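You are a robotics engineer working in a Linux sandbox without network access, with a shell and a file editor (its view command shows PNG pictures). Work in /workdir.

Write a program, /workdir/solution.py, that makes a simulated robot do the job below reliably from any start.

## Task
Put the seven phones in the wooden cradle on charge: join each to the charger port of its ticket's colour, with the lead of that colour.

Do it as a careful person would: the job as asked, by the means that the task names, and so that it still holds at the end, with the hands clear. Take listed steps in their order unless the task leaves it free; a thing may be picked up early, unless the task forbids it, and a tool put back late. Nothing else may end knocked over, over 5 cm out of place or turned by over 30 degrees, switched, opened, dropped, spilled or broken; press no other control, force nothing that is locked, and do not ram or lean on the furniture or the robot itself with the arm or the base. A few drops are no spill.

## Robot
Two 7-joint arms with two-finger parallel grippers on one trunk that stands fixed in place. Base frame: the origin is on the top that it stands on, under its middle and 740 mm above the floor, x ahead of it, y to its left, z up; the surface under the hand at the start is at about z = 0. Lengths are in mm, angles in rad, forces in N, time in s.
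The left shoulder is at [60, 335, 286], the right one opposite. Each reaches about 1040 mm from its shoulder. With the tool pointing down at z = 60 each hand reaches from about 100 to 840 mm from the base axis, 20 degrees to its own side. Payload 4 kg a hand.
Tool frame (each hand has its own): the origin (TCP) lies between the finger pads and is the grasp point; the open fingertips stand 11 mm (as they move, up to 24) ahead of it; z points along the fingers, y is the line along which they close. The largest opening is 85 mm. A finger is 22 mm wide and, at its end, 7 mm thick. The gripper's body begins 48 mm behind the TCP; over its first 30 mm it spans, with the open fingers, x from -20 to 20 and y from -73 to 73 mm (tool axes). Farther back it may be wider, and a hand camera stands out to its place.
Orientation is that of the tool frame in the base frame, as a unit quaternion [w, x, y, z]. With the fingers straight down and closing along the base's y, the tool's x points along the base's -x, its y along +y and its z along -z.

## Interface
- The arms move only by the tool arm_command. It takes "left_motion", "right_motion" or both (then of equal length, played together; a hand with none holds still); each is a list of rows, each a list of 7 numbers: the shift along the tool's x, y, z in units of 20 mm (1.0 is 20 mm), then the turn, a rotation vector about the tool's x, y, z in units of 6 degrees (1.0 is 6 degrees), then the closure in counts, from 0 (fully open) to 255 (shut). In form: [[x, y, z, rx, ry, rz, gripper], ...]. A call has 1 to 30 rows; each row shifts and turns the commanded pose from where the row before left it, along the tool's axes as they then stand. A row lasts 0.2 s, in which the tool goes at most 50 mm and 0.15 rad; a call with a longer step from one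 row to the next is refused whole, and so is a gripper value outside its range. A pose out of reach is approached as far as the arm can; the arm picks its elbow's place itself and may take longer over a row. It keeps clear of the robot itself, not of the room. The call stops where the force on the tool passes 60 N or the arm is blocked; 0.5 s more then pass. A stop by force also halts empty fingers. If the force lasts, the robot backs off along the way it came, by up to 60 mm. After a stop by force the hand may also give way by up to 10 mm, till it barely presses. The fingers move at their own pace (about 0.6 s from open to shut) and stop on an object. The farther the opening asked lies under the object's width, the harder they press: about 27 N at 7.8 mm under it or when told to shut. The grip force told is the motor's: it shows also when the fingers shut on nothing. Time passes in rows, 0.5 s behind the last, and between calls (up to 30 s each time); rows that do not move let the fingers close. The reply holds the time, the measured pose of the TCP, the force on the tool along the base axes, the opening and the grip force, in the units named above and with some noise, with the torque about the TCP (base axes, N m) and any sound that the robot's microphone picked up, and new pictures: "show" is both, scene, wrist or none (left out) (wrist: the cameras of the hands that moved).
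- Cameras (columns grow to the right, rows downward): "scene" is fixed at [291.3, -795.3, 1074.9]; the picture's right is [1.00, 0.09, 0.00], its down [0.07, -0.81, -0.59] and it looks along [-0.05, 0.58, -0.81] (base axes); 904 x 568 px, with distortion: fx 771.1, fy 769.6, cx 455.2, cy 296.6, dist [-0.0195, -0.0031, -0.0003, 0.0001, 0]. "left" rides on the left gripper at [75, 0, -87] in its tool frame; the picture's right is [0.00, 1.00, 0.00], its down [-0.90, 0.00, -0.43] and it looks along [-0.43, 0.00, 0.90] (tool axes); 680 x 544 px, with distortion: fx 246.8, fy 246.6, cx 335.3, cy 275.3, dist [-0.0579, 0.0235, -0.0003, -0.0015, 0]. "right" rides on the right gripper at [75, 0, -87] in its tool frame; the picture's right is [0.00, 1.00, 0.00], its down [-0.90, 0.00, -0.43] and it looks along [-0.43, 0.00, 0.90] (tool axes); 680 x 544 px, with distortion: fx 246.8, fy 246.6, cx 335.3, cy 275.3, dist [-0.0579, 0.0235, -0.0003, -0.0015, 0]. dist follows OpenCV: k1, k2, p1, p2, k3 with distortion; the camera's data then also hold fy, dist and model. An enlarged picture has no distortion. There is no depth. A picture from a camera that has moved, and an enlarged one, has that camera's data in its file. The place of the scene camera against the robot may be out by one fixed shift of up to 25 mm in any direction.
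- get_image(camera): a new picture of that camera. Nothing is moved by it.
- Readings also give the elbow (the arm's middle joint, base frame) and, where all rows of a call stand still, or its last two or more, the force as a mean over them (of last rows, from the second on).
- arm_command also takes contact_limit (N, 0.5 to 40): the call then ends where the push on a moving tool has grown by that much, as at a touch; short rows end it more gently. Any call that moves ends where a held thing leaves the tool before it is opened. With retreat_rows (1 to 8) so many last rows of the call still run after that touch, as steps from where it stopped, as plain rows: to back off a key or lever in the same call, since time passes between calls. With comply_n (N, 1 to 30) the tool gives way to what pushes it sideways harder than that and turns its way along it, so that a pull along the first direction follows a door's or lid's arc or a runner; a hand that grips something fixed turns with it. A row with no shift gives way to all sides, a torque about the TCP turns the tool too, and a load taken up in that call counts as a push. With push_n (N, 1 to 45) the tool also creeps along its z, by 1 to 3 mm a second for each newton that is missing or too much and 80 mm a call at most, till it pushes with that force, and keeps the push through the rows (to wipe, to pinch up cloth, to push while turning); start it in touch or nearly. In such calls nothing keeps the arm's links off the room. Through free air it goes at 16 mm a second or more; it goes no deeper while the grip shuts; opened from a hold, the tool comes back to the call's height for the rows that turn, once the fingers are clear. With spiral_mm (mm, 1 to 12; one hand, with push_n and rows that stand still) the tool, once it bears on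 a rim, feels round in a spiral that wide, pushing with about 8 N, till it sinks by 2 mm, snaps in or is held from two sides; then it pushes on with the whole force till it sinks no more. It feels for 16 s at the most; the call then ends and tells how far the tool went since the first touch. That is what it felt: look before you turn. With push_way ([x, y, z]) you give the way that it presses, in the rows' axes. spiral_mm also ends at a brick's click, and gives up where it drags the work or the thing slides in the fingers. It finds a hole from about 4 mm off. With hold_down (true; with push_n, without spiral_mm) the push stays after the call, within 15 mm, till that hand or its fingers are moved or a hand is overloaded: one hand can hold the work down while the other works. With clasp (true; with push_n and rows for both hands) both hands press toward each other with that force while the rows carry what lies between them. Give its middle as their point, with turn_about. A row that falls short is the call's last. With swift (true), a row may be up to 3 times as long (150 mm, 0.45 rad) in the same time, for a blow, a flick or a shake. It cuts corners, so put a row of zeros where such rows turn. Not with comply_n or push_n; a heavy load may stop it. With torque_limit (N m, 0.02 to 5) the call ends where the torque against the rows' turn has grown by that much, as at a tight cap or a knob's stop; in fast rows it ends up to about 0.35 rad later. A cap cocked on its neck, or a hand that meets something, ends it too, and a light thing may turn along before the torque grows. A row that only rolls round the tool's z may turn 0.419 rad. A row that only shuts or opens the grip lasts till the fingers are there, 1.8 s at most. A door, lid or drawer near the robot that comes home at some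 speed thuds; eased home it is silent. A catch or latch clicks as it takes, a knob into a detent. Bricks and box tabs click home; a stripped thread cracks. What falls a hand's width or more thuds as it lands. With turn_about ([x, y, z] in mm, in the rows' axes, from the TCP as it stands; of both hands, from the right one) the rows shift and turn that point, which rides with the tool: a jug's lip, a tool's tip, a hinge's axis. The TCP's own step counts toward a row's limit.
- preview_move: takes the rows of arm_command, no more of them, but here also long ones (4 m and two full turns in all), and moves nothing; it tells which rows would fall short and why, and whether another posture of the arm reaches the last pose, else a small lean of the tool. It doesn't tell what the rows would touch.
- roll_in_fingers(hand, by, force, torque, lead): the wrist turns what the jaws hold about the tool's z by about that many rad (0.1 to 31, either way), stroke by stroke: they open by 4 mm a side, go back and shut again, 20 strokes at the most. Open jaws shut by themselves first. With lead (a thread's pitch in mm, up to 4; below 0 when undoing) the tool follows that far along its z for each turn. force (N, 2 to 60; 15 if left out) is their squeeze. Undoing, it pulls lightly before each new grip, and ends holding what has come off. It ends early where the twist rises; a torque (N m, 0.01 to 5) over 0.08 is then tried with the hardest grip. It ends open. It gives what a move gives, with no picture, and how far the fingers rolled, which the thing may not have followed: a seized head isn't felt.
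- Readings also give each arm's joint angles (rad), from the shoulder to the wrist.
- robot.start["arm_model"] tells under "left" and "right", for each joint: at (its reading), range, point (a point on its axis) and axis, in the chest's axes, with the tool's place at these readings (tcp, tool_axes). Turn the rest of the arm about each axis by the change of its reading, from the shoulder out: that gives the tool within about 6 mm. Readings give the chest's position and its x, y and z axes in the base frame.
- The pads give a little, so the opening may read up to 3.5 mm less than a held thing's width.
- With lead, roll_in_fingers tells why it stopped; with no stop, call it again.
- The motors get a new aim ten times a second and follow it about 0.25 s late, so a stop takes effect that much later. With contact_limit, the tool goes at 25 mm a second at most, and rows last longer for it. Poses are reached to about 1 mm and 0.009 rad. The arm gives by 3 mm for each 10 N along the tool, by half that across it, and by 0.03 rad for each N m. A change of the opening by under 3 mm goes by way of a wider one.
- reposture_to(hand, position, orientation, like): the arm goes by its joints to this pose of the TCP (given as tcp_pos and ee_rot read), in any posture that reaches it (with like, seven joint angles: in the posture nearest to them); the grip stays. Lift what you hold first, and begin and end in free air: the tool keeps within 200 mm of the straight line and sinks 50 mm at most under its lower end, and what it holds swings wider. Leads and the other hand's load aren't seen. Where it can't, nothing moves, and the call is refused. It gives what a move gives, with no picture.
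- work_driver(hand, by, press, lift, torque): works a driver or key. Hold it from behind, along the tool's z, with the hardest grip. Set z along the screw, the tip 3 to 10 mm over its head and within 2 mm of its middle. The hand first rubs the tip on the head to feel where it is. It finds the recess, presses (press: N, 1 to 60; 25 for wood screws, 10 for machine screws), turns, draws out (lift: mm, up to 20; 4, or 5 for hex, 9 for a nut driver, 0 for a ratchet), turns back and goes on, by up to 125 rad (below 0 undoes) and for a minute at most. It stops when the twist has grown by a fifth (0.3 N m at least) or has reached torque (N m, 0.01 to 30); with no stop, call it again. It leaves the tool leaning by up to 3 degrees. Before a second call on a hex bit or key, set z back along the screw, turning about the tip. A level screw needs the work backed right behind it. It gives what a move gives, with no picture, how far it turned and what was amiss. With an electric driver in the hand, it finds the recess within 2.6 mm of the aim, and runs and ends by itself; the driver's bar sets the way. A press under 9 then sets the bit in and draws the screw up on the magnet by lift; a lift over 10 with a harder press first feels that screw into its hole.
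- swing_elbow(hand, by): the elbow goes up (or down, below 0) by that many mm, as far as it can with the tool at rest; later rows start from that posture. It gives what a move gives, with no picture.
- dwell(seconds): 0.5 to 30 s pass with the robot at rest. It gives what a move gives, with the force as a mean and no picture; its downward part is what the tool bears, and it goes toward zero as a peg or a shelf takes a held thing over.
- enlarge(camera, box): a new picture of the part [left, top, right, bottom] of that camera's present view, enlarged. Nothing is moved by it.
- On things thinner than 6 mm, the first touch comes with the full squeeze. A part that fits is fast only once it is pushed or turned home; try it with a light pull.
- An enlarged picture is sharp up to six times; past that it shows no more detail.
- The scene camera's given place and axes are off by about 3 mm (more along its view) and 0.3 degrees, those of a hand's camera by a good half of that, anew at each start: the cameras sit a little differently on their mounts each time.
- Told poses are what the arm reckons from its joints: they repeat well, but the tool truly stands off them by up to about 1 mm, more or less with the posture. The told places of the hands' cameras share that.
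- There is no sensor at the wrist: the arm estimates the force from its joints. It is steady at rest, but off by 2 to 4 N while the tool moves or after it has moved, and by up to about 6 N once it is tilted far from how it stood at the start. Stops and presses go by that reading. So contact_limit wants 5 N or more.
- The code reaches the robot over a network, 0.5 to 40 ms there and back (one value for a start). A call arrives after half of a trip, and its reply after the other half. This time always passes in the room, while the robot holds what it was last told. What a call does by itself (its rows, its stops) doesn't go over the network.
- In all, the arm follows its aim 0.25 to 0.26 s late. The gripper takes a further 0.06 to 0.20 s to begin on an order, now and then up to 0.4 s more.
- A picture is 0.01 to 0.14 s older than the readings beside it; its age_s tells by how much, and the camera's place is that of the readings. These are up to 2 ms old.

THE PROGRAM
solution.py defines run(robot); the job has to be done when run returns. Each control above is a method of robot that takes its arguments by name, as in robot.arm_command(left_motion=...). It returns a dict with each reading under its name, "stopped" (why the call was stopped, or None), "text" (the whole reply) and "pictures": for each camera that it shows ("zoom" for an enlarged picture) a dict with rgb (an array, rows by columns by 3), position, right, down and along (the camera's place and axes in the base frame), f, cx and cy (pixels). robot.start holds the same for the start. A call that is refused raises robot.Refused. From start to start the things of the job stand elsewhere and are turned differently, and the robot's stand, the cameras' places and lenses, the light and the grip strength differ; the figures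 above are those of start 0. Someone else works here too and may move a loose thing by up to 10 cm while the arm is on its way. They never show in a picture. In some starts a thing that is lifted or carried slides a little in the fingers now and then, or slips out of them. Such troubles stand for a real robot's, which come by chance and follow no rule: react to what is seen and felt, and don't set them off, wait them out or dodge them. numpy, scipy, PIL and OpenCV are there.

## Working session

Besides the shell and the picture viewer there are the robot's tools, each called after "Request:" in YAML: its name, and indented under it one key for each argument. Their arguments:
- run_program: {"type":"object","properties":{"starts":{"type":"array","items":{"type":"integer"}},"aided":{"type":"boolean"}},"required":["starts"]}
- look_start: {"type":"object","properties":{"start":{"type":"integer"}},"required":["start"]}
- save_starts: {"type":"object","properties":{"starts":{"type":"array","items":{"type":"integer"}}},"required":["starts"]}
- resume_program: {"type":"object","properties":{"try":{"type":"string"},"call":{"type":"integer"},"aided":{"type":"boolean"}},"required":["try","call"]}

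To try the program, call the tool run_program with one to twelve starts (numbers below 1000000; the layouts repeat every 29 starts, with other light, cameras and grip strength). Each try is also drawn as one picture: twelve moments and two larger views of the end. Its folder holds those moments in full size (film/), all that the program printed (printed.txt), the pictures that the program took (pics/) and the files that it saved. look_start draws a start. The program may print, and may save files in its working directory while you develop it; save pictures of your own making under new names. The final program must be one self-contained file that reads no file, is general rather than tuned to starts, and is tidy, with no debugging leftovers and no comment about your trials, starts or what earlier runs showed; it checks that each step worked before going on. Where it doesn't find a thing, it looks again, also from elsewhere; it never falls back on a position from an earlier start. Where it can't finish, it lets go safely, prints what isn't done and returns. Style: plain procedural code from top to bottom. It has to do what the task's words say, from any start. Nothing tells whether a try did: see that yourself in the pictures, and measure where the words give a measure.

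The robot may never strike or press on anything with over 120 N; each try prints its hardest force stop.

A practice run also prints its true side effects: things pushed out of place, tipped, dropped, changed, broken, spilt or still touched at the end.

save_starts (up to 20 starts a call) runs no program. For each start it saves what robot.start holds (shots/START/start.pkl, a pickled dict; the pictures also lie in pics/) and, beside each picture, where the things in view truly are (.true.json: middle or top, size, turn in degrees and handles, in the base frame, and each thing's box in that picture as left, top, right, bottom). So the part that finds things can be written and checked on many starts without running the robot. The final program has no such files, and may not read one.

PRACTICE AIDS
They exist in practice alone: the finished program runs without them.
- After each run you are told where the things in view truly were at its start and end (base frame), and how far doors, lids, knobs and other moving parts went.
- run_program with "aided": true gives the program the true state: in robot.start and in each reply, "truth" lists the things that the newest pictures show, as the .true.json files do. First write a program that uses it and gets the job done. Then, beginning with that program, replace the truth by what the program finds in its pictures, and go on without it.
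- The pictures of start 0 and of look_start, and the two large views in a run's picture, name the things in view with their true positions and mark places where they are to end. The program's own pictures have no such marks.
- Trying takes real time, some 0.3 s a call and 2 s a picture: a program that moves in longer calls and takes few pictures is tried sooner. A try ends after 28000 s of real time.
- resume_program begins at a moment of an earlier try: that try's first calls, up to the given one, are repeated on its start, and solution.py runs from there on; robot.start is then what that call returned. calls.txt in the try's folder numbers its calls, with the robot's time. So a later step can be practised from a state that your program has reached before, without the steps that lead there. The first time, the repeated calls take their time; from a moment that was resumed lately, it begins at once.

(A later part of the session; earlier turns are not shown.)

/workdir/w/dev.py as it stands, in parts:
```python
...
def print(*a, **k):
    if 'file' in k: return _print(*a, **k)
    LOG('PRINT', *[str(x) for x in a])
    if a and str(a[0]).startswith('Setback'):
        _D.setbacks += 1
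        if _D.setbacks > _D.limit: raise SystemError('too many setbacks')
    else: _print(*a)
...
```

View /workdir/w/m1.png

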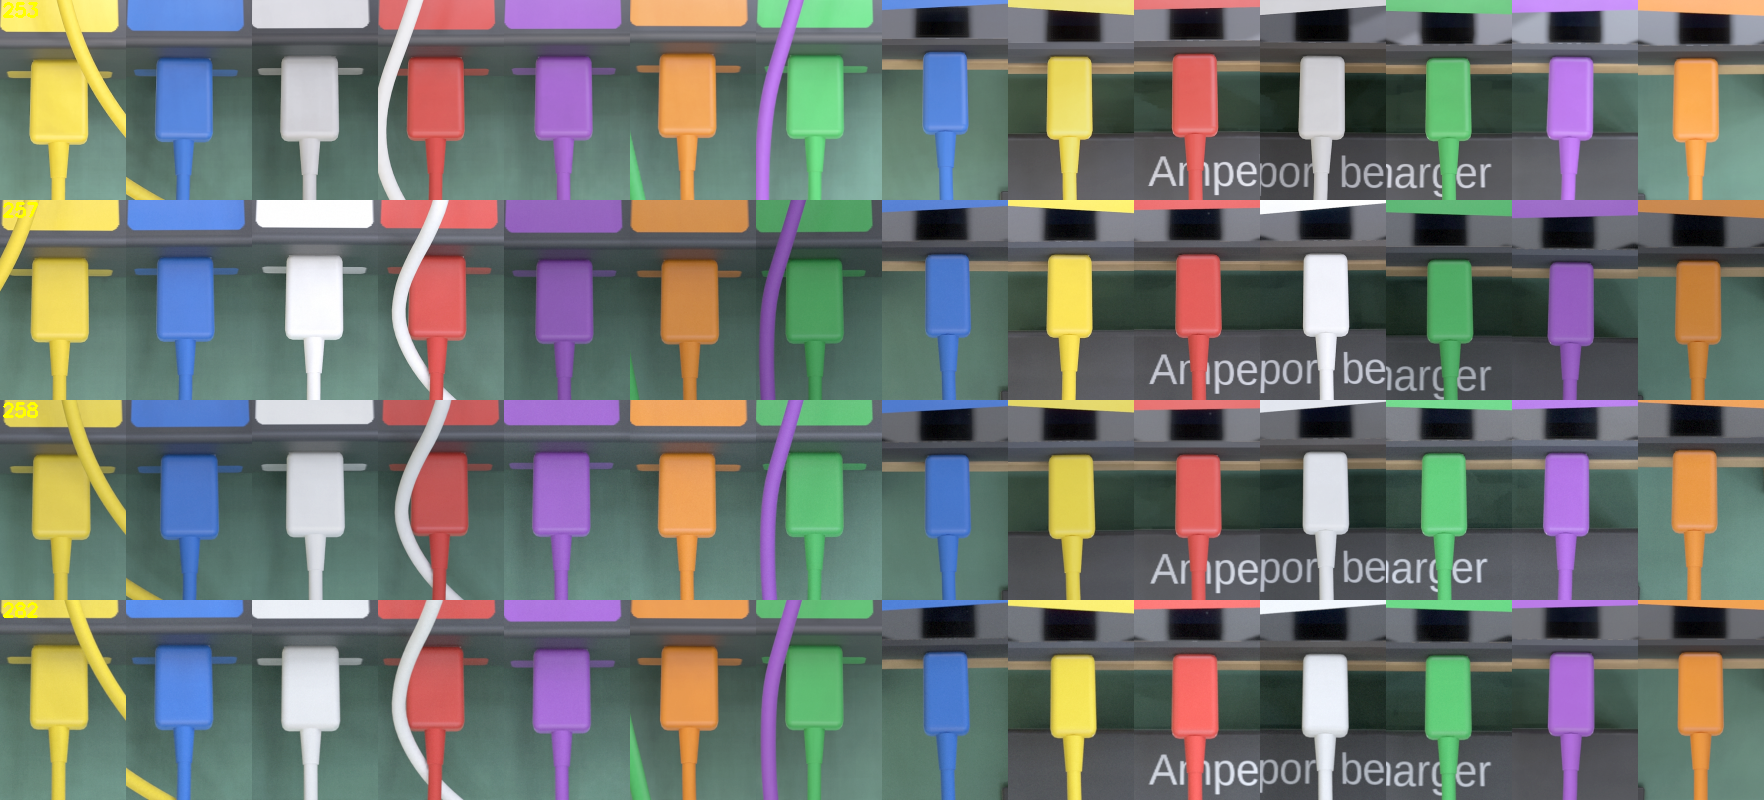

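View /workdir/w/m2.png

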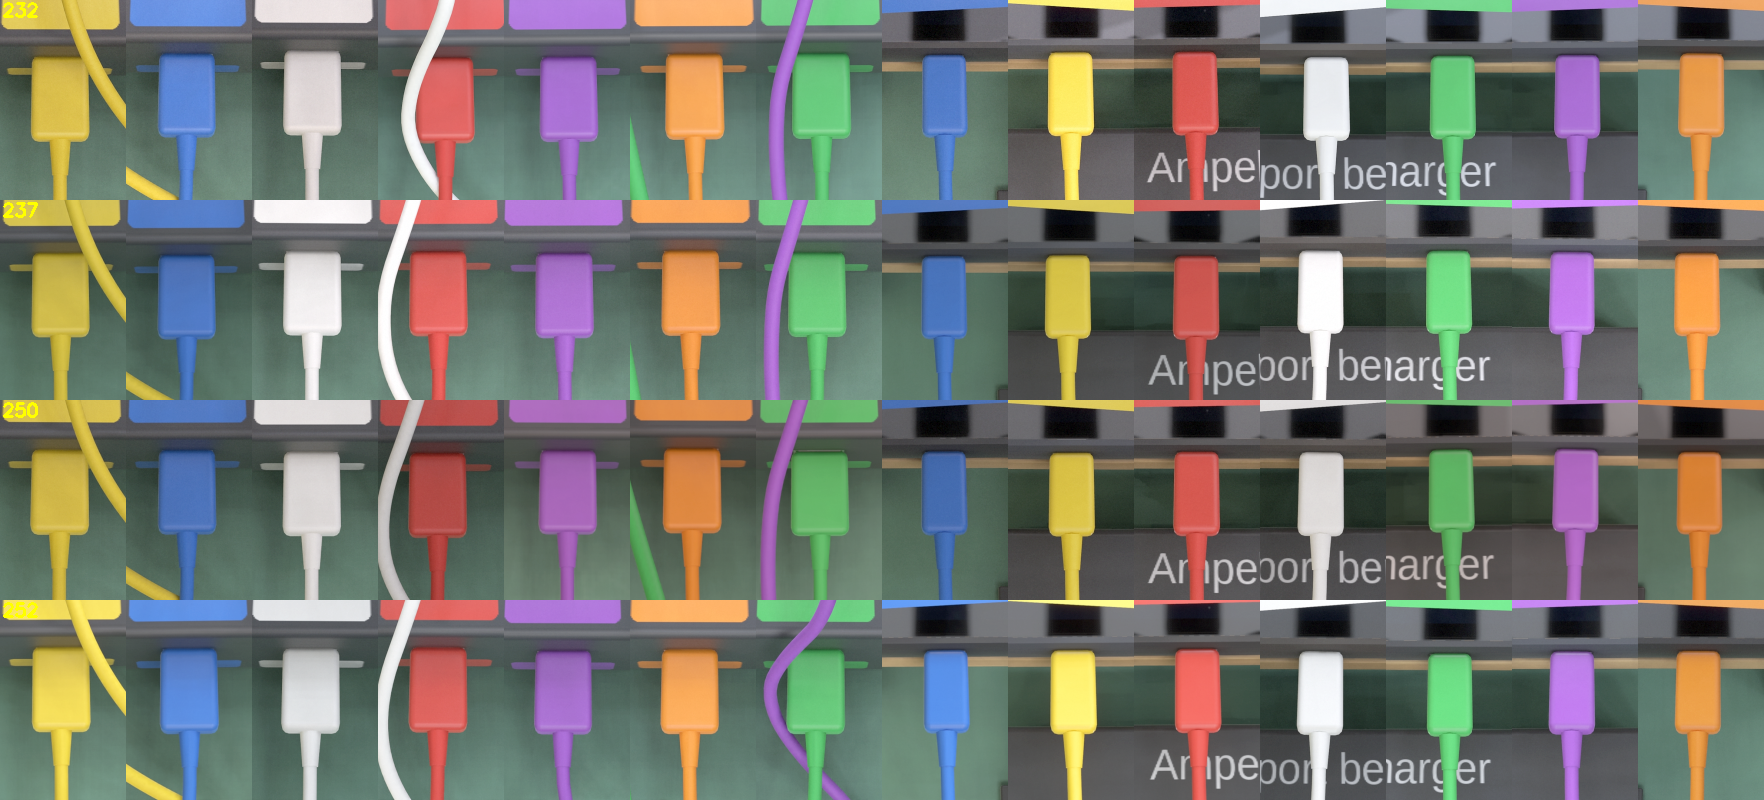

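View /workdir/w/m3.png

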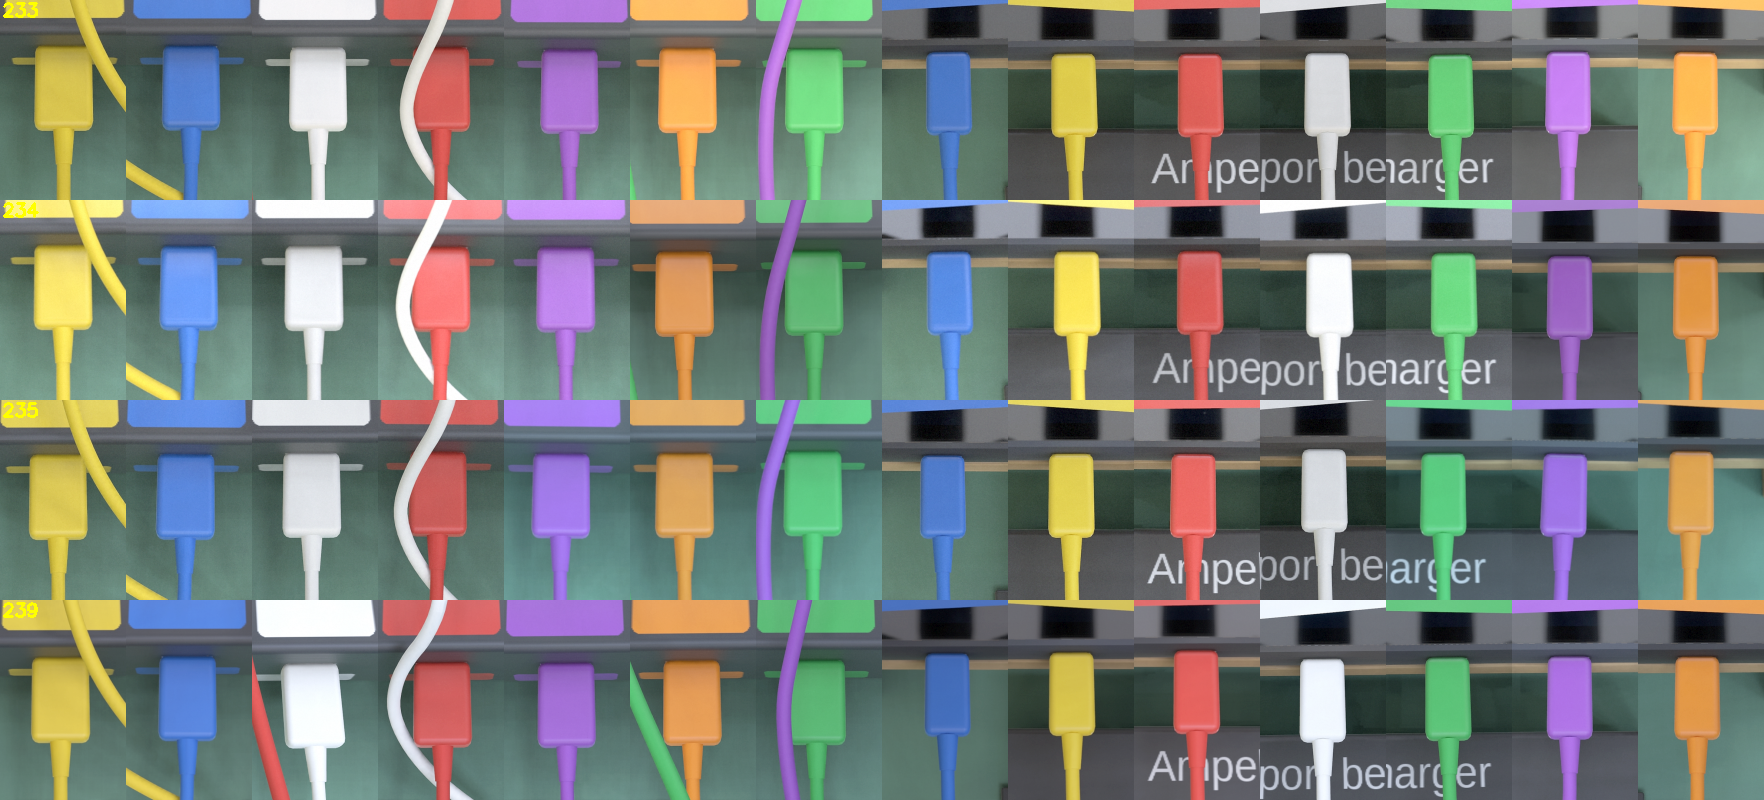

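View /workdir/w/m.png

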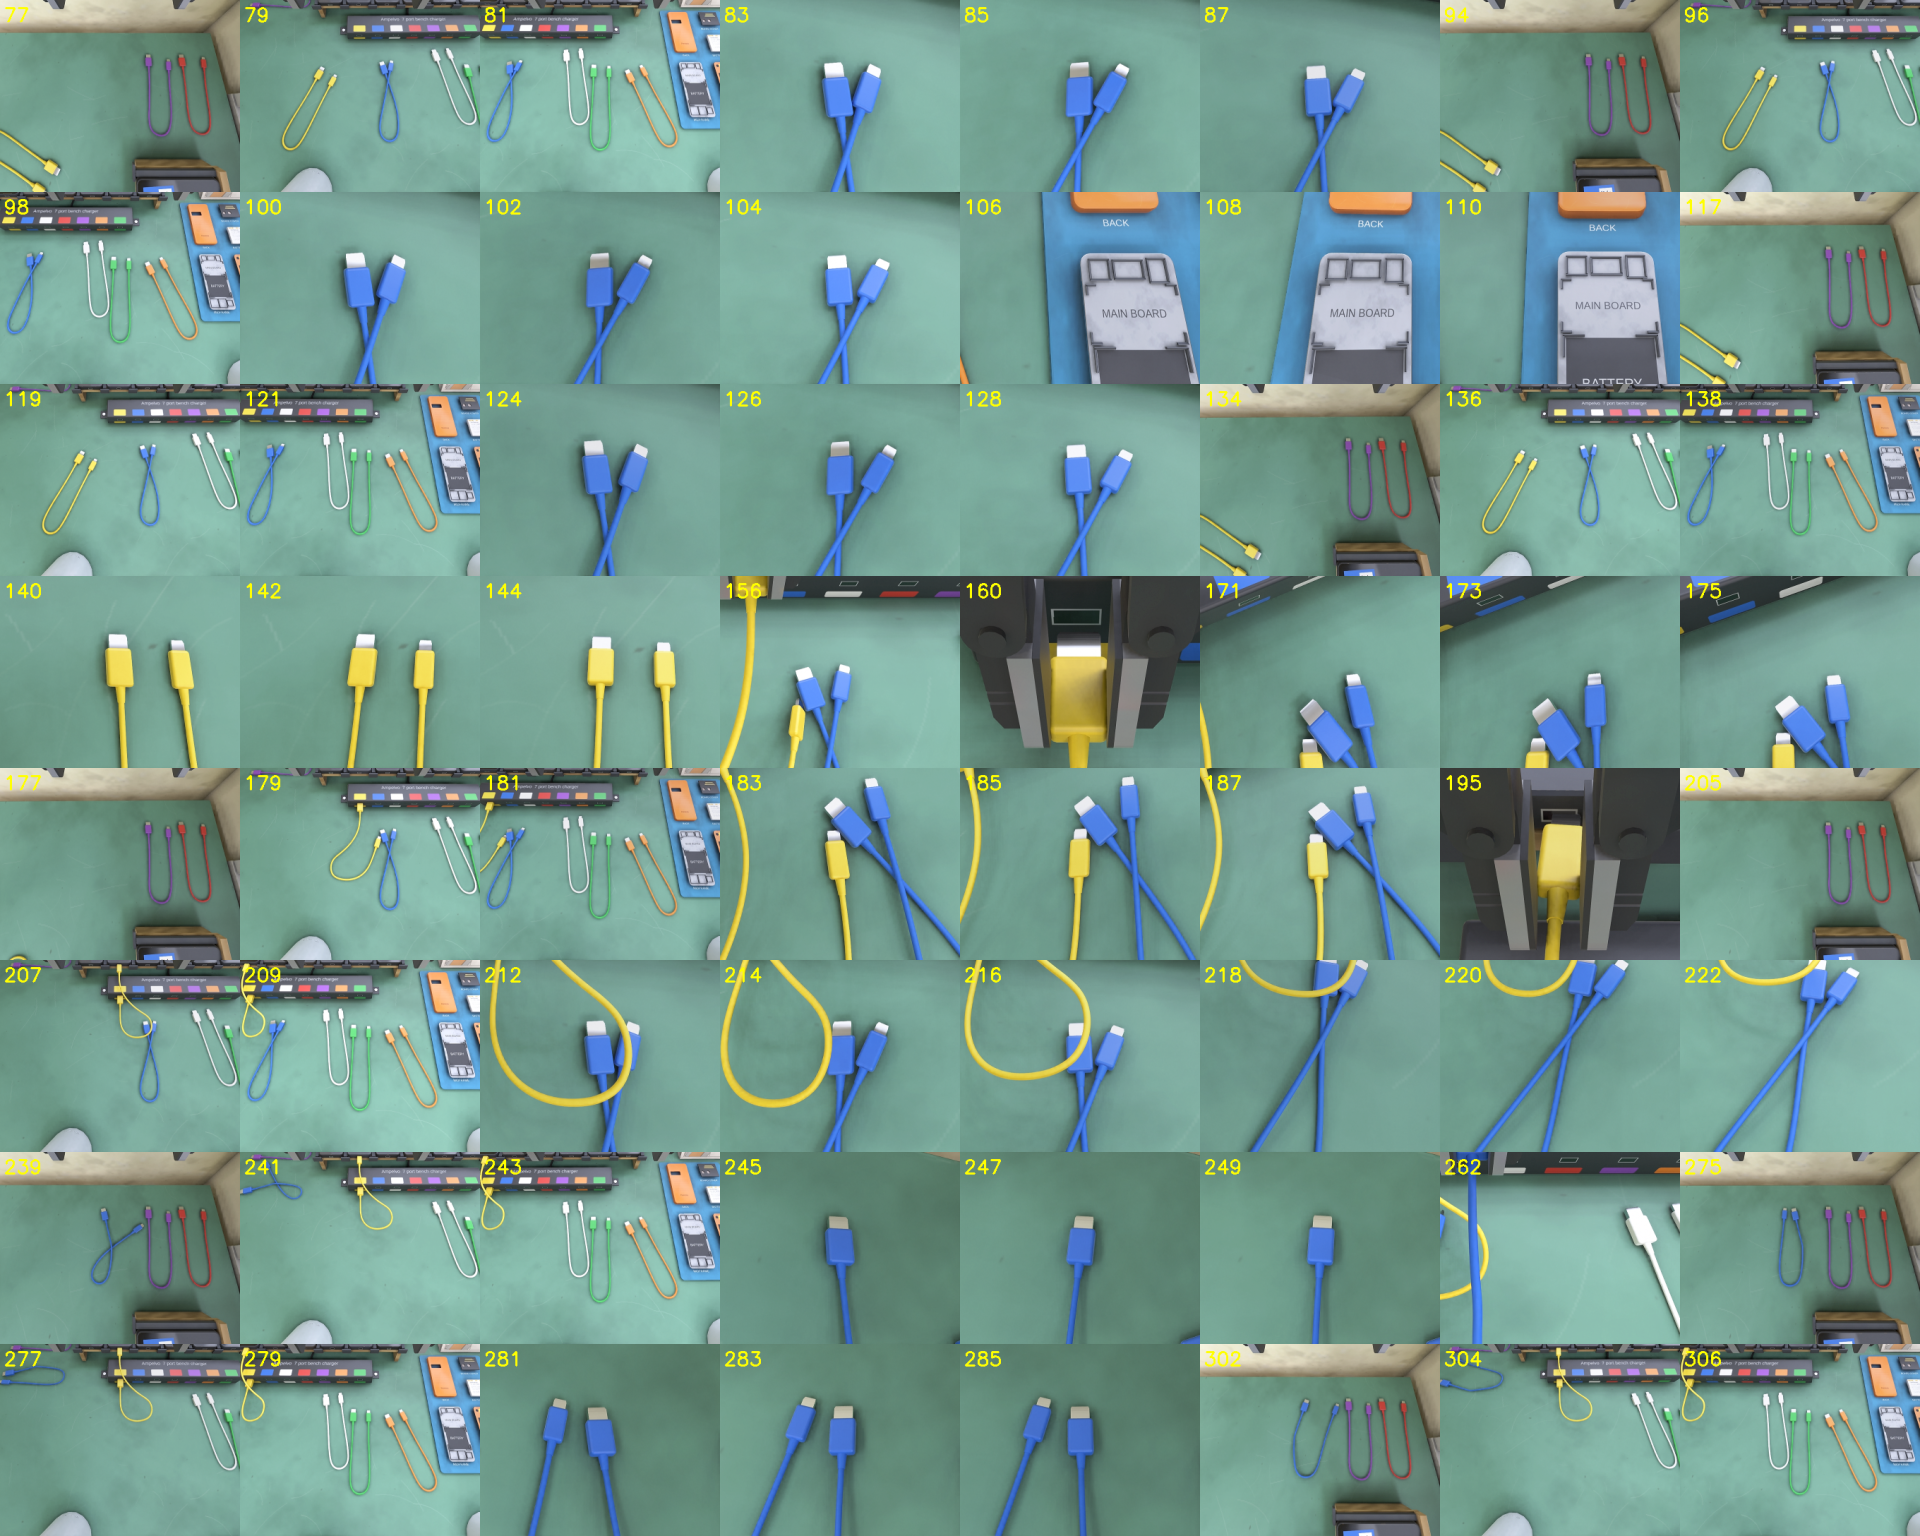

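```bash
cd /workdir; cmp solution.py w/final_051.py && echo same; grep -n -i -E "trial|debug|todo|\bstart [0-9]|earlier|open\(|pickle|truth" solution.py; grep -n "print(" solution.py; python3 -c "print([(n,n%29) for n in (1019,2503,7777,12345,31420,55555,90210,123456,271828,404042,654321,987654)])"
```

```text
same
1347:            print("Setback:", setback)
1355:        print("Setback:", setback)
1390:            print(f"Not done: the {kind} plug of the {colour} lead is not in its port.")
[(1019, 4), (2503, 9), (7777, 5), (12345, 20), (31420, 13), (55555, 20), (90210, 20), (123456, 3), (271828, 11), (404042, 14), (654321, 23), (987654, 1)]
```

Request:
run_program:
  starts: [1019,2503,7777,12345,31420,55555,90210,123456,271828,404042,654321,987654]
  aided: false

```text
start 1019: the program ran to its end; ended at 1063 s after 629 calls; force stops 0; side effects: none; picture: runs/052_start1019/film.png
truly, at the start (base frame, mm): blue charging lead middle [226.0, 36.0, 2.0]; blue wide plug middle [316.0, 73.0, 4.0], turned -79.0 degrees; blue narrow plug middle [323.0, 33.0, 4.0], turned -79.0 degrees; yellow charging lead middle [251.0, 237.0, 3.0]; yellow wide plug middle [342.0, 274.0, 4.0], turned -80.0 degrees; yellow narrow plug middle [346.0, 233.0, 4.0], turned -79.0 degrees; red charging lead middle [205.0, 192.0, 3.0]; red wide plug middle [299.0, 168.0, 5.0], turned -117.0 degrees; red narrow plug middle [282.0, 131.0, 4.0], turned -116.0 degrees; white charging lead middle [219.0, -79.0, 2.0]; white wide plug middle [317.0, -73.0, 4.0], turned -98.0 degrees; white narrow plug middle [310.0, -113.0, 4.0], turned -98.0 degrees; green charging lead middle [151.0, -196.0, 2.0]; green wide plug middle [239.0, -155.0, 4.0], turned -77.0 degrees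; green narrow plug middle [247.0, -194.0, 4.0], turned -77.0 degrees; purple charging lead middle [200.0, -20.0, 2.0]
truly, at the end (base frame, mm): blue charging lead middle [295.0, 158.0, 48.0]; blue wide plug middle [338.0, 80.0, 25.0], turned -90.0 degrees; blue narrow plug middle [407.0, 208.0, 73.0], turned -90.0 degrees; yellow charging lead middle [301.0, 104.0, 29.0]; yellow wide plug middle [338.0, 130.0, 26.0], turned -90.0 degrees; yellow narrow plug middle [407.0, 132.0, 73.0], turned -90.0 degrees; red charging lead middle [291.0, 33.0, 58.0]; red wide plug middle [338.0, -20.0, 26.0], turned -90.0 degrees; red narrow plug middle [407.0, 56.0, 73.0], turned -90.0 degrees; white charging lead middle [301.0, -11.0, 28.0]; white wide plug middle [339.0, 30.0, 26.0], turned -90.0 degrees; white narrow plug middle [407.0, -20.0, 74.0], turned -90.0 degrees; green charging lead middle [292.0, -122.0, 62.0]; green wide plug middle [339.0, -170.0, 26.0], turned -90.0 degrees; purple charging lead middle [291.0, -133.0, 30.0]; purple wide plug middle [339.0, -70.0, 26.0], turned -90.0 degrees

start 2503: the program ran to its end; ended at 1007 s after 600 calls; force stops 0; side effects: none; picture: runs/052_start2503/film.png
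truly, at the start (base frame, mm): blue charging lead middle [219.0, 56.0, 2.0]; blue wide plug middle [315.0, 73.0, 4.0], turned -92.0 degrees; blue narrow plug middle [312.0, 33.0, 4.0], turned -92.0 degrees; yellow charging lead middle [153.0, 177.0, 2.0]; yellow wide plug middle [239.0, 226.0, 4.0], turned -70.0 degrees; yellow narrow plug middle [246.0, 190.0, 4.0], turned -68.0 degrees; red charging lead middle [215.0, 124.0, 2.0]; red wide plug middle [309.0, 144.0, 4.0], turned -87.0 degrees; red narrow plug middle [311.0, 107.0, 4.0], turned -92.0 degrees; white charging lead middle [161.0, -50.0, 2.0]; white wide plug middle [255.0, -79.0, 4.0], turned -119.0 degrees; white narrow plug middle [234.0, -113.0, 4.0], turned -119.0 degrees; green charging lead middle [219.0, -202.0, 2.0]; green wide plug middle [301.0, -149.0, 4.0], turned -69.0 degrees; green narrow plug middle [314.0, -187.0, 4.0], turned -69.0 degrees; purple charging lead middle [237.0, -96.0, 4.0]
truly, at the end (base frame, mm): blue charging lead middle [295.0, 158.0, 51.0]; blue wide plug middle [338.0, 80.0, 26.0], turned -90.0 degrees; blue narrow plug middle [407.0, 208.0, 73.0], turned -90.0 degrees; yellow charging lead middle [300.0, 103.0, 29.0]; yellow wide plug middle [338.0, 130.0, 26.0], turned -91.0 degrees; yellow narrow plug middle [407.0, 131.0, 73.0], turned -90.0 degrees; red charging lead middle [293.0, 35.0, 58.0]; red wide plug middle [339.0, -20.0, 26.0], turned -90.0 degrees; red narrow plug middle [408.0, 56.0, 73.0], turned -90.0 degrees; white charging lead middle [300.0, -11.0, 28.0]; white wide plug middle [338.0, 30.0, 26.0], turned -90.0 degrees; white narrow plug middle [407.0, -20.0, 74.0], turned -90.0 degrees; green charging lead middle [291.0, -124.0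, 62.0]; green wide plug middle [339.0, -170.0, 26.0], turned -90.0 degrees; green narrow plug middle [407.0, -96.0, 73.0], turned -90.0 degrees; purple charging lead middle [290.0, -130.0, 32.0]

start 7777: the program ran to its end; ended at 944 s after 568 calls; force stops 0; side effects: none; picture: runs/052_start7777/film.png
truly, at the start (base frame, mm): blue charging lead middle [221.0, 10.0, 2.0]; blue wide plug middle [317.0, 27.0, 4.0], turned -91.0 degrees; blue narrow plug middle [315.0, -13.0, 4.0], turned -91.0 degrees; yellow charging lead middle [168.0, 110.0, 3.0]; yellow wide plug middle [241.0, 176.0, 4.0], turned -58.0 degrees; yellow narrow plug middle [259.0, 141.0, 4.0], turned -59.0 degrees; red charging lead middle [163.0, 54.0, 2.0]; red wide plug middle [251.0, 95.0, 4.0], turned -75.0 degrees; red narrow plug middle [260.0, 58.0, 4.0], turned -77.0 degrees; white charging lead middle [197.0, -148.0, 2.0]; white wide plug middle [292.0, -124.0, 4.0], turned -88.0 degrees; white narrow plug middle [292.0, -164.0, 4.0], turned -88.0 degrees; green charging lead middle [172.0, -235.0, 2.0]; green wide plug middle [265.0, -205.0, 4.0], turned -84.0 degrees; green narrow plug middle [268.0, -244.0, 4.0], turned -84.0 degrees; purple charging lead middle [193.0, -75.0, 2.0]
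truly, at the end (base frame, mm): blue charging lead middle [295.0, 108.0, 50.0]; blue wide plug middle [339.0, 30.0, 26.0], turned -90.0 degrees; blue narrow plug middle [407.0, 158.0, 73.0], turned -90.0 degrees; yellow charging lead middle [301.0, 53.0, 29.0]; yellow wide plug middle [338.0, 80.0, 26.0], turned -90.0 degrees; yellow narrow plug middle [407.0, 82.0, 73.0], turned -90.0 degrees; red charging lead middle [293.0, -15.0, 57.0]; red wide plug middle [339.0, -70.0, 26.0], turned -90.0 degrees; red narrow plug middle [407.0, 6.0, 73.0], turned -90.0 degrees; white charging lead middle [301.0, -61.0, 28.0]; white wide plug middle [339.0, -20.0, 26.0], turned -90.0 degrees; white narrow plug middle [407.0, -70.0, 74.0], turned -90.0 degrees; green charging lead middle [292.0, -169.0, 60.0]; green wide plug middle [339.0, -220.0, 26.0], turned -90.0 degrees; green narrow plug middle [407.0, -146.0, 73.0], turned -90.0 degrees; purple charging lead middle [291.0, -183.0, 31.0]

start 12345: the program ran to its end; ended at 956 s after 573 calls; force stops 0; side effects: none; picture: runs/052_start12345/film.png
truly, at the start (base frame, mm): blue charging lead middle [159.0, -7.0, 2.0]; blue wide plug middle [251.0, 25.0, 4.0], turned -83.0 degrees; blue narrow plug middle [255.0, -15.0, 4.0], turned -83.0 degrees; yellow charging lead middle [214.0, 188.0, 2.0]; yellow wide plug middle [312.0, 183.0, 4.0], turned -105.0 degrees; yellow narrow plug middle [300.0, 145.0, 4.0], turned -105.0 degrees; red charging lead middle [234.0, 55.0, 2.0]; red wide plug middle [326.0, 87.0, 4.0], turned -83.0 degrees; red narrow plug middle [330.0, 47.0, 4.0], turned -83.0 degrees; white charging lead middle [203.0, -158.0, 2.0]; white wide plug middle [295.0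, -123.0, 4.0], turned -81.0 degrees; white narrow plug middle [299.0, -163.0, 4.0], turned -81.0 degrees; green charging lead middle [216.0, -253.0, 2.0]; green wide plug middle [301.0, -204.0, 4.0], turned -72.0 degrees; green narrow plug middle [312.0, -243.0, 4.0], turned -72.0 degrees; purple charging lead middle [215.0, -45.0, 2.0]
truly, at the end (base frame, mm): blue charging lead middle [295.0, 108.0, 50.0]; blue wide plug middle [339.0, 30.0, 26.0], turned -90.0 degrees; blue narrow plug middle [407.0, 157.0, 73.0], turned -90.0 degrees; yellow charging lead middle [301.0, 53.0, 29.0]; yellow wide plug middle [338.0, 80.0, 26.0], turned -90.0 degrees; yellow narrow plug middle [407.0, 82.0, 73.0], turned -90.0 degrees; red charging lead middle [293.0, -15.0, 57.0]; red wide plug middle [339.0, -70.0, 26.0], turned -90.0 degrees; red narrow plug middle [407.0, 6.0, 73.0], turned -90.0 degrees; white charging lead middle [301.0, -61.0, 28.0]; white wide plug middle [339.0, -20.0, 26.0], turned -90.0 degrees; white narrow plug middle [407.0, -70.0, 74.0], turned -90.0 degrees; green charging lead middle [293.0, -166.0, 58.0]; green wide plug middle [339.0, -220.0, 26.0], turned -90.0 degrees; green narrow plug middle [408.0, -146.0, 73.0], turned -90.0 degrees; purple charging lead middle [308.0, -196.0, 28.0]

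start 31420: the program ran to its end; ended at 952 s after 575 calls; force stops 0; side effects: none; picture: runs/052_start31420/film.png
truly, at the start (base frame, mm): blue charging lead middle [200.0, 156.0, 2.0]; blue wide plug middle [295.0, 176.0, 4.0], turned -90.0 degrees; blue narrow plug middle [294.0, 136.0, 4.0], turned -90.0 degrees; yellow charging lead middle [241.0, 400.0, 2.0]; yellow wide plug middle [330.0, 359.0, 4.0], turned -127.0 degrees; yellow narrow plug middle [305.0, 327.0, 4.0], turned -127.0 degrees; red charging lead middle [206.0, 254.0, 2.0]; red wide plug middle [303.0, 261.0, 4.0], turned -97.0 degrees; red narrow plug middle [297.0, 222.0, 4.0], turned -97.0 degrees; white charging lead middle [224.0, 7.0, 2.0]; white wide plug middle [321.0, 20.0, 4.0], turned -94.0 degrees; white narrow plug middle [316.0, -20.0, 4.0], turned -94.0 degrees; green charging lead middle [202.0, -82.0, 2.0]; green wide plug middle [296.0, -53.0, 4.0], turned -85.0 degrees; green narrow plug middle [298.0, -93.0, 4.0], turned -85.0 degrees; purple charging lead middle [199.0, 73.0, 2.0]
truly, at the end (base frame, mm): blue charging lead middle [295.0, 258.0, 51.0]; blue wide plug middle [338.0, 180.0, 27.0], turned -90.0 degrees; blue narrow plug middle [407.0, 307.0, 73.0], turned -90.0 degrees; yellow charging lead middle [300.0, 203.0, 30.0]; yellow wide plug middle [338.0, 230.0, 26.0], turned -90.0 degrees; yellow narrow plug middle [407.0, 232.0, 73.0], turned -90.0 degrees; red charging lead middle [293.0, 135.0, 57.0]; red wide plug middle [339.0, 80.0, 26.0], turned -90.0 degrees; red narrow plug middle [407.0, 155.0, 73.0], turned -90.0 degrees; white charging lead middle [301.0, 89.0, 28.0]; white wide plug middle [339.0, 130.0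, 26.0], turned -90.0 degrees; white narrow plug middle [407.0, 79.0, 74.0], turned -90.0 degrees; green charging lead middle [292.0, -18.0, 59.0]; green wide plug middle [339.0, -70.0, 26.0], turned -90.0 degrees; green narrow plug middle [408.0, 4.0, 73.0], turned -90.0 degrees; purple charging lead middle [292.0, -33.0, 29.0]

start 55555: the program ran to its end; ended at 998 s after 602 calls; force stops 0; side effects: none; picture: runs/052_start55555/film.png
truly, at the start (base frame, mm): blue charging lead middle [159.0, -7.0, 2.0]; blue wide plug middle [251.0, 25.0, 4.0], turned -83.0 degrees; blue narrow plug middle [255.0, -15.0, 4.0], turned -83.0 degrees; yellow charging lead middle [214.0, 188.0, 2.0]; yellow wide plug middle [312.0, 183.0, 4.0], turned -105.0 degrees; yellow narrow plug middle [301.0, 145.0, 4.0], turned -105.0 degrees; red charging lead middle [234.0, 55.0, 2.0]; red wide plug middle [326.0, 87.0, 4.0], turned -83.0 degrees; red narrow plug middle [330.0, 47.0, 4.0], turned -83.0 degrees; white charging lead middle [203.0, -158.0, 2.0]; white wide plug middle [294.0, -123.0, 4.0], turned -81.0 degrees; white narrow plug middle [299.0, -163.0, 4.0], turned -81.0 degrees; green charging lead middle [216.0, -253.0, 2.0]; green wide plug middle [301.0, -205.0, 4.0], turned -72.0 degrees; green narrow plug middle [312.0, -243.0, 4.0], turned -72.0 degrees; purple charging lead middle [215.0, -45.0, 2.0]
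truly, at the end (base frame, mm): blue charging lead middle [294.0, 108.0, 49.0]; blue wide plug middle [339.0, 30.0, 26.0], turned -90.0 degrees; blue narrow plug middle [407.0, 157.0, 73.0], turned -90.0 degrees; yellow charging lead middle [301.0, 53.0, 29.0]; yellow wide plug middle [339.0, 80.0, 26.0], turned -90.0 degrees; yellow narrow plug middle [408.0, 81.0, 73.0], turned -90.0 degrees; red charging lead middle [293.0, -15.0, 57.0]; red wide plug middle [339.0, -70.0, 26.0], turned -90.0 degrees; red narrow plug middle [408.0, 6.0, 73.0], turned -90.0 degrees; white charging lead middle [300.0, -61.0, 28.0]; white wide plug middle [339.0, -20.0, 26.0], turned -90.0 degrees; white narrow plug middle [407.0, -71.0, 74.0], turned -90.0 degrees; green charging lead middle [293.0, -166.0, 57.0]; green wide plug middle [339.0, -220.0, 26.0], turned -90.0 degrees; green narrow plug middle [407.0, -146.0, 73.0], turned -90.0 degrees; purple charging lead middle [307.0, -196.0, 28.0]

start 90210: the program ran to its end; ended at 1016 s after 603 calls; force stops 0; side effects: none; picture: runs/052_start90210/film.png
truly, at the start (base frame, mm): blue charging lead middle [159.0, -7.0, 2.0]; blue wide plug middle [251.0, 25.0, 4.0], turned -83.0 degrees; blue narrow plug middle [255.0, -15.0, 4.0], turned -83.0 degrees; yellow charging lead middle [214.0, 188.0, 2.0]; yellow wide plug middle [312.0, 183.0, 4.0], turned -105.0 degrees; yellow narrow plug middle [300.0, 145.0, 4.0], turned -105.0 degrees; red charging lead middle [234.0, 55.0, 2.0]; red wide plug middle [326.0, 87.0, 4.0], turned -83.0 degrees; red narrow plug middle [330.0, 47.0, 4.0], turned -83.0 degrees; white charging lead middle [203.0, -158.0, 2.0]; white wide plug middle [295.0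, -123.0, 4.0], turned -81.0 degrees; white narrow plug middle [299.0, -163.0, 4.0], turned -81.0 degrees; green charging lead middle [216.0, -253.0, 2.0]; green wide plug middle [301.0, -204.0, 4.0], turned -72.0 degrees; green narrow plug middle [312.0, -243.0, 4.0], turned -72.0 degrees; purple charging lead middle [215.0, -45.0, 2.0]
truly, at the end (base frame, mm): blue charging lead middle [295.0, 108.0, 50.0]; blue wide plug middle [339.0, 30.0, 26.0], turned -90.0 degrees; blue narrow plug middle [407.0, 158.0, 73.0], turned -90.0 degrees; yellow charging lead middle [301.0, 53.0, 29.0]; yellow wide plug middle [339.0, 80.0, 26.0], turned -90.0 degrees; yellow narrow plug middle [407.0, 82.0, 73.0], turned -89.0 degrees; red charging lead middle [292.0, -16.0, 58.0]; red wide plug middle [339.0, -70.0, 26.0], turned -90.0 degrees; red narrow plug middle [407.0, 6.0, 73.0], turned -90.0 degrees; white charging lead middle [295.0, -56.0, 28.0]; white wide plug middle [339.0, -20.0, 26.0], turned -90.0 degrees; white narrow plug middle [407.0, -69.0, 73.0], turned -91.0 degrees; green wide plug middle [338.0, -220.0, 25.0], turned -90.0 degrees; purple charging lead middle [305.0, -197.0, 28.0]; purple wide plug middle [339.0, -120.0, 26.0], turned -90.0 degrees; purple narrow plug middle [408.0, -222.0, 74.0], turned -90.0 degrees

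start 123456: the program ran to its end; ended at 1036 s after 622 calls; force stops 0; side effects: none; picture: runs/052_start123456/film.png
truly, at the start (base frame, mm): blue charging lead middle [217.0, 124.0, 2.0]; blue wide plug middle [315.0, 125.0, 4.0], turned -101.0 degrees; blue narrow plug middle [306.0, 86.0, 4.0], turned -101.0 degrees; yellow charging lead middle [255.0, 251.0, 2.0]; yellow wide plug middle [348.0, 281.0, 4.0], turned -84.0 degrees; yellow narrow plug middle [351.0, 241.0, 4.0], turned -84.0 degrees; red charging lead middle [234.0, 190.0, 2.0]; red wide plug middle [331.0, 201.0, 4.0], turned -95.0 degrees; red narrow plug middle [326.0, 161.0, 4.0], turned -95.0 degrees; white charging lead middle [255.0, -62.0, 2.0]; white wide plug middle [346.0, -27.0, 4.0], turned -81.0 degrees; white narrow plug middle [351.0, -67.0, 4.0], turned -81.0 degrees; green charging lead middle [250.0, -120.0, 2.0]; green wide plug middle [347.0, -102.0, 4.0], turned -90.0 degrees; green narrow plug middle [343.0, -142.0, 4.0], turned -92.0 degrees; purple charging lead middle [250.0, 30.0, 2.0]
truly, at the end (base frame, mm): blue charging lead middle [344.0, 208.0, 50.0]; blue wide plug middle [389.0, 130.0, 26.0], turned -90.0 degrees; blue narrow plug middle [457.0, 257.0, 73.0], turned -90.0 degrees; yellow charging lead middle [351.0, 153.0, 29.0]; yellow wide plug middle [389.0, 180.0, 26.0], turned -90.0 degrees; yellow narrow plug middle [458.0, 182.0, 73.0], turned -90.0 degrees; red charging lead middle [343.0, 85.0, 57.0]; red wide plug middle [389.0, 30.0, 26.0], turned -90.0 degrees; red narrow plug middle [458.0, 105.0, 73.0], turned -90.0 degrees; white charging lead middle [351.0, 40.0, 29.0]; white wide plug middle [389.0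, 80.0, 26.0], turned -90.0 degrees; white narrow plug middle [457.0, 29.0, 74.0], turned -90.0 degrees; green charging lead middle [342.0, -69.0, 60.0]; green wide plug middle [389.0, -120.0, 26.0], turned -90.0 degrees; green narrow plug middle [457.0, -46.0, 73.0], turned -90.0 degrees; purple charging lead middle [341.0, -82.0, 31.0]

start 271828: the program ran to its end; ended at 1275 s after 733 calls; force stops 0; side effects: none; picture: runs/052_start271828/film.png
truly, at the start (base frame, mm): blue charging lead middle [253.0, 97.0, 2.0]; blue wide plug middle [348.0, 120.0, 4.0], turned -88.0 degrees; blue narrow plug middle [348.0, 80.0, 4.0], turned -88.0 degrees; yellow charging lead middle [264.0, 275.0, 3.0]; yellow wide plug middle [359.0, 303.0, 4.0], turned -86.0 degrees; yellow narrow plug middle [359.0, 263.0, 4.0], turned -86.0 degrees; red charging lead middle [265.0, 221.0, 3.0]; red wide plug middle [361.0, 215.0, 5.0], turned -106.0 degrees; red narrow plug middle [352.0, 176.0, 4.0], turned -106.0 degrees; white charging lead middle [270.0, -50.0, 2.0]; white wide plug middle [365.0, -27.0, 4.0], turned -89.0 degrees; white narrow plug middle [365.0, -69.0, 4.0], turned -89.0 degrees; green charging lead middle [276.0, -73.0, 6.0]; green wide plug middle [366.0, -101.0, 5.0], turned -113.0 degrees; green narrow plug middle [365.0, -53.0, 5.0], turned -71.0 degrees; purple charging lead middle [272.0, 32.0, 2.0]
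truly, at the end (base frame, mm): blue charging lead middle [345.0, 208.0, 51.0]; blue wide plug middle [389.0, 130.0, 26.0], turned -90.0 degrees; blue narrow plug middle [458.0, 258.0, 73.0], turned -90.0 degrees; yellow charging lead middle [351.0, 153.0, 29.0]; yellow wide plug middle [389.0, 180.0, 26.0], turned -90.0 degrees; yellow narrow plug middle [458.0, 182.0, 73.0], turned -90.0 degrees; red charging lead middle [341.0, 83.0, 58.0]; red wide plug middle [389.0, 30.0, 26.0], turned -90.0 degrees; red narrow plug middle [457.0, 106.0, 73.0], turned -90.0 degrees; white charging lead middle [351.0, 40.0, 28.0]; white wide plug middle [389.0, 80.0, 26.0], turned -90.0 degrees; white narrow plug middle [457.0, 29.0, 74.0], turned -90.0 degrees; green charging lead middle [349.0, -70.0, 68.0]; green wide plug middle [389.0, -120.0, 26.0], turned 90.0 degrees; green narrow plug middle [457.0, -46.0, 73.0], turned 90.0 degrees; purple charging lead middle [341.0, -84.0, 32.0]

start 404042: the program ran to its end; ended at 963 s after 576 calls; force stops 0; side effects: none; picture: runs/052_start404042/film.png
truly, at the start (base frame, mm): blue charging lead middle [250.0, 206.0, 2.0]; blue wide plug middle [344.0, 230.0, 4.0], turned -87.0 degrees; blue narrow plug middle [345.0, 190.0, 4.0], turned -87.0 degrees; yellow charging lead middle [281.0, 347.0, 3.0]; yellow wide plug middle [362.0, 409.0, 4.0], turned -59.0 degrees; yellow narrow plug middle [366.0, 373.0, 4.0], turned -57.0 degrees; red charging lead middle [259.0, 287.0, 3.0]; red wide plug middle [349.0, 298.0, 5.0], turned -99.0 degrees; red narrow plug middle [358.0, 271.0, 4.0], turned -91.0 degrees; white charging lead middle [189.0, 70.0, 2.0]; white wide plug middle [286.0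, 77.0, 4.0], turned -98.0 degrees; white narrow plug middle [280.0, 37.0, 4.0], turned -98.0 degrees; green charging lead middle [182.0, 8.0, 2.0]; green wide plug middle [279.0, -4.0, 4.0], turned -109.0 degrees; green narrow plug middle [265.0, -42.0, 4.0], turned -109.0 degrees; purple charging lead middle [227.0, 149.0, 2.0]
truly, at the end (base frame, mm): blue charging lead middle [345.0, 308.0, 49.0]; blue wide plug middle [388.0, 230.0, 25.0], turned -90.0 degrees; blue narrow plug middle [457.0, 358.0, 73.0], turned -90.0 degrees; yellow charging lead middle [352.0, 253.0, 28.0]; yellow wide plug middle [388.0, 280.0, 26.0], turned -90.0 degrees; yellow narrow plug middle [457.0, 282.0, 73.0], turned -89.0 degrees; red charging lead middle [342.0, 184.0, 57.0]; red wide plug middle [388.0, 130.0, 26.0], turned -90.0 degrees; red narrow plug middle [457.0, 206.0, 73.0], turned -90.0 degrees; white charging lead middle [351.0, 139.0, 28.0]; white wide plug middle [388.0, 180.0, 26.0], turned -90.0 degrees; white narrow plug middle [457.0, 129.0, 74.0], turned -90.0 degrees; green charging lead middle [342.0, 32.0, 59.0]; green wide plug middle [389.0, -20.0, 26.0], turned -90.0 degrees; green narrow plug middle [457.0, 54.0, 73.0], turned -90.0 degrees; purple charging lead middle [342.0, 17.0, 30.0]

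start 654321: the program ran to its end; ended at 1004 s after 594 calls; force stops 0; side effects: none; picture: runs/052_start654321/film.png
truly, at the start (base frame, mm): blue charging lead middle [242.0, 125.0, 2.0]; blue wide plug middle [340.0, 127.0, 4.0], turned -101.0 degrees; blue narrow plug middle [332.0, 88.0, 4.0], turned -101.0 degrees; yellow charging lead middle [234.0, 266.0, 2.0]; yellow wide plug middle [329.0, 289.0, 4.0], turned -88.0 degrees; yellow narrow plug middle [329.0, 249.0, 4.0], turned -88.0 degrees; red charging lead middle [281.0, 184.0, 2.0]; red wide plug middle [375.0, 208.0, 4.0], turned -88.0 degrees; red narrow plug middle [376.0, 168.0, 4.0], turned -88.0 degrees; white charging lead middle [193.0, 8.0, 2.0]; white wide plug middle [289.0, 25.0, 4.0], turned -91.0 degrees; white narrow plug middle [287.0, -15.0, 4.0], turned -91.0 degrees; green charging lead middle [258.0, -88.0, 2.0]; green wide plug middle [348.0, -50.0, 4.0], turned -78.0 degrees; green narrow plug middle [355.0, -89.0, 4.0], turned -78.0 degrees; purple charging lead middle [264.0, 42.0, 3.0]
truly, at the end (base frame, mm): blue charging lead middle [345.0, 208.0, 50.0]; blue wide plug middle [388.0, 130.0, 26.0], turned -90.0 degrees; blue narrow plug middle [457.0, 258.0, 73.0], turned -89.0 degrees; yellow charging lead middle [351.0, 153.0, 29.0]; yellow wide plug middle [388.0, 180.0, 26.0], turned -90.0 degrees; yellow narrow plug middle [457.0, 182.0, 73.0], turned -90.0 degrees; red charging lead middle [342.0, 85.0, 56.0]; red wide plug middle [388.0, 30.0, 25.0], turned -90.0 degrees; red narrow plug middle [457.0, 106.0, 73.0], turned -90.0 degrees; white charging lead middle [351.0, 41.0, 29.0]; white wide plug middle [388.0, 80.0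, 26.0], turned -90.0 degrees; white narrow plug middle [457.0, 29.0, 74.0], turned -90.0 degrees; green charging lead middle [343.0, -93.0, 67.0]; green wide plug middle [389.0, -120.0, 26.0], turned -90.0 degrees; green narrow plug middle [457.0, -46.0, 73.0], turned -90.0 degrees; purple charging lead middle [339.0, -83.0, 34.0]

start 987654: the program ran to its end; ended at 1061 s after 630 calls; force stops 0; side effects: none; picture: runs/052_start987654/film.png
truly, at the start (base frame, mm): blue charging lead middle [231.0, 171.0, 2.0]; blue wide plug middle [328.0, 174.0, 4.0], turned -100.0 degrees; blue narrow plug middle [323.0, 151.0, 4.0], turned -89.0 degrees; yellow charging lead middle [241.0, 295.0, 2.0]; yellow wide plug middle [327.0, 340.0, 4.0], turned -74.0 degrees; yellow narrow plug middle [337.0, 301.0, 4.0], turned -74.0 degrees; red charging lead middle [179.0, 224.0, 2.0]; red wide plug middle [271.0, 257.0, 4.0], turned -81.0 degrees; red narrow plug middle [276.0, 217.0, 4.0], turned -83.0 degrees; white charging lead middle [266.0, -14.0, 2.0]; white wide plug middle [357.0, 23.0, 4.0], turned -80.0 degrees; white narrow plug middle [363.0, -17.0, 4.0], turned -80.0 degrees; green charging lead middle [213.0, -78.0, 2.0]; green wide plug middle [308.0, -57.0, 4.0], turned -90.0 degrees; green narrow plug middle [307.0, -97.0, 4.0], turned -90.0 degrees; purple charging lead middle [281.0, 110.0, 2.0]
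truly, at the end (base frame, mm): blue charging lead middle [344.0, 258.0, 50.0]; blue wide plug middle [388.0, 180.0, 26.0], turned -90.0 degrees; blue narrow plug middle [457.0, 308.0, 73.0], turned -90.0 degrees; yellow charging lead middle [351.0, 203.0, 29.0]; yellow wide plug middle [388.0, 230.0, 26.0], turned -90.0 degrees; yellow narrow plug middle [457.0, 232.0, 73.0], turned -90.0 degrees; red charging lead middle [343.0, 135.0, 58.0]; red wide plug middle [388.0, 80.0, 26.0], turned -90.0 degrees; red narrow plug middle [457.0, 156.0, 73.0], turned -90.0 degrees; white charging lead middle [351.0, 89.0, 28.0]; white wide plug middle [388.0, 130.0, 26.0], turned -90.0 degrees; white narrow plug middle [457.0, 79.0, 74.0], turned -90.0 degrees; green charging lead middle [342.0, -18.0, 60.0]; green wide plug middle [389.0, -70.0, 26.0], turned -90.0 degrees; green narrow plug middle [457.0, 4.0, 73.0], turned -90.0 degrees; purple charging lead middle [342.0, -33.0, 30.0]
```

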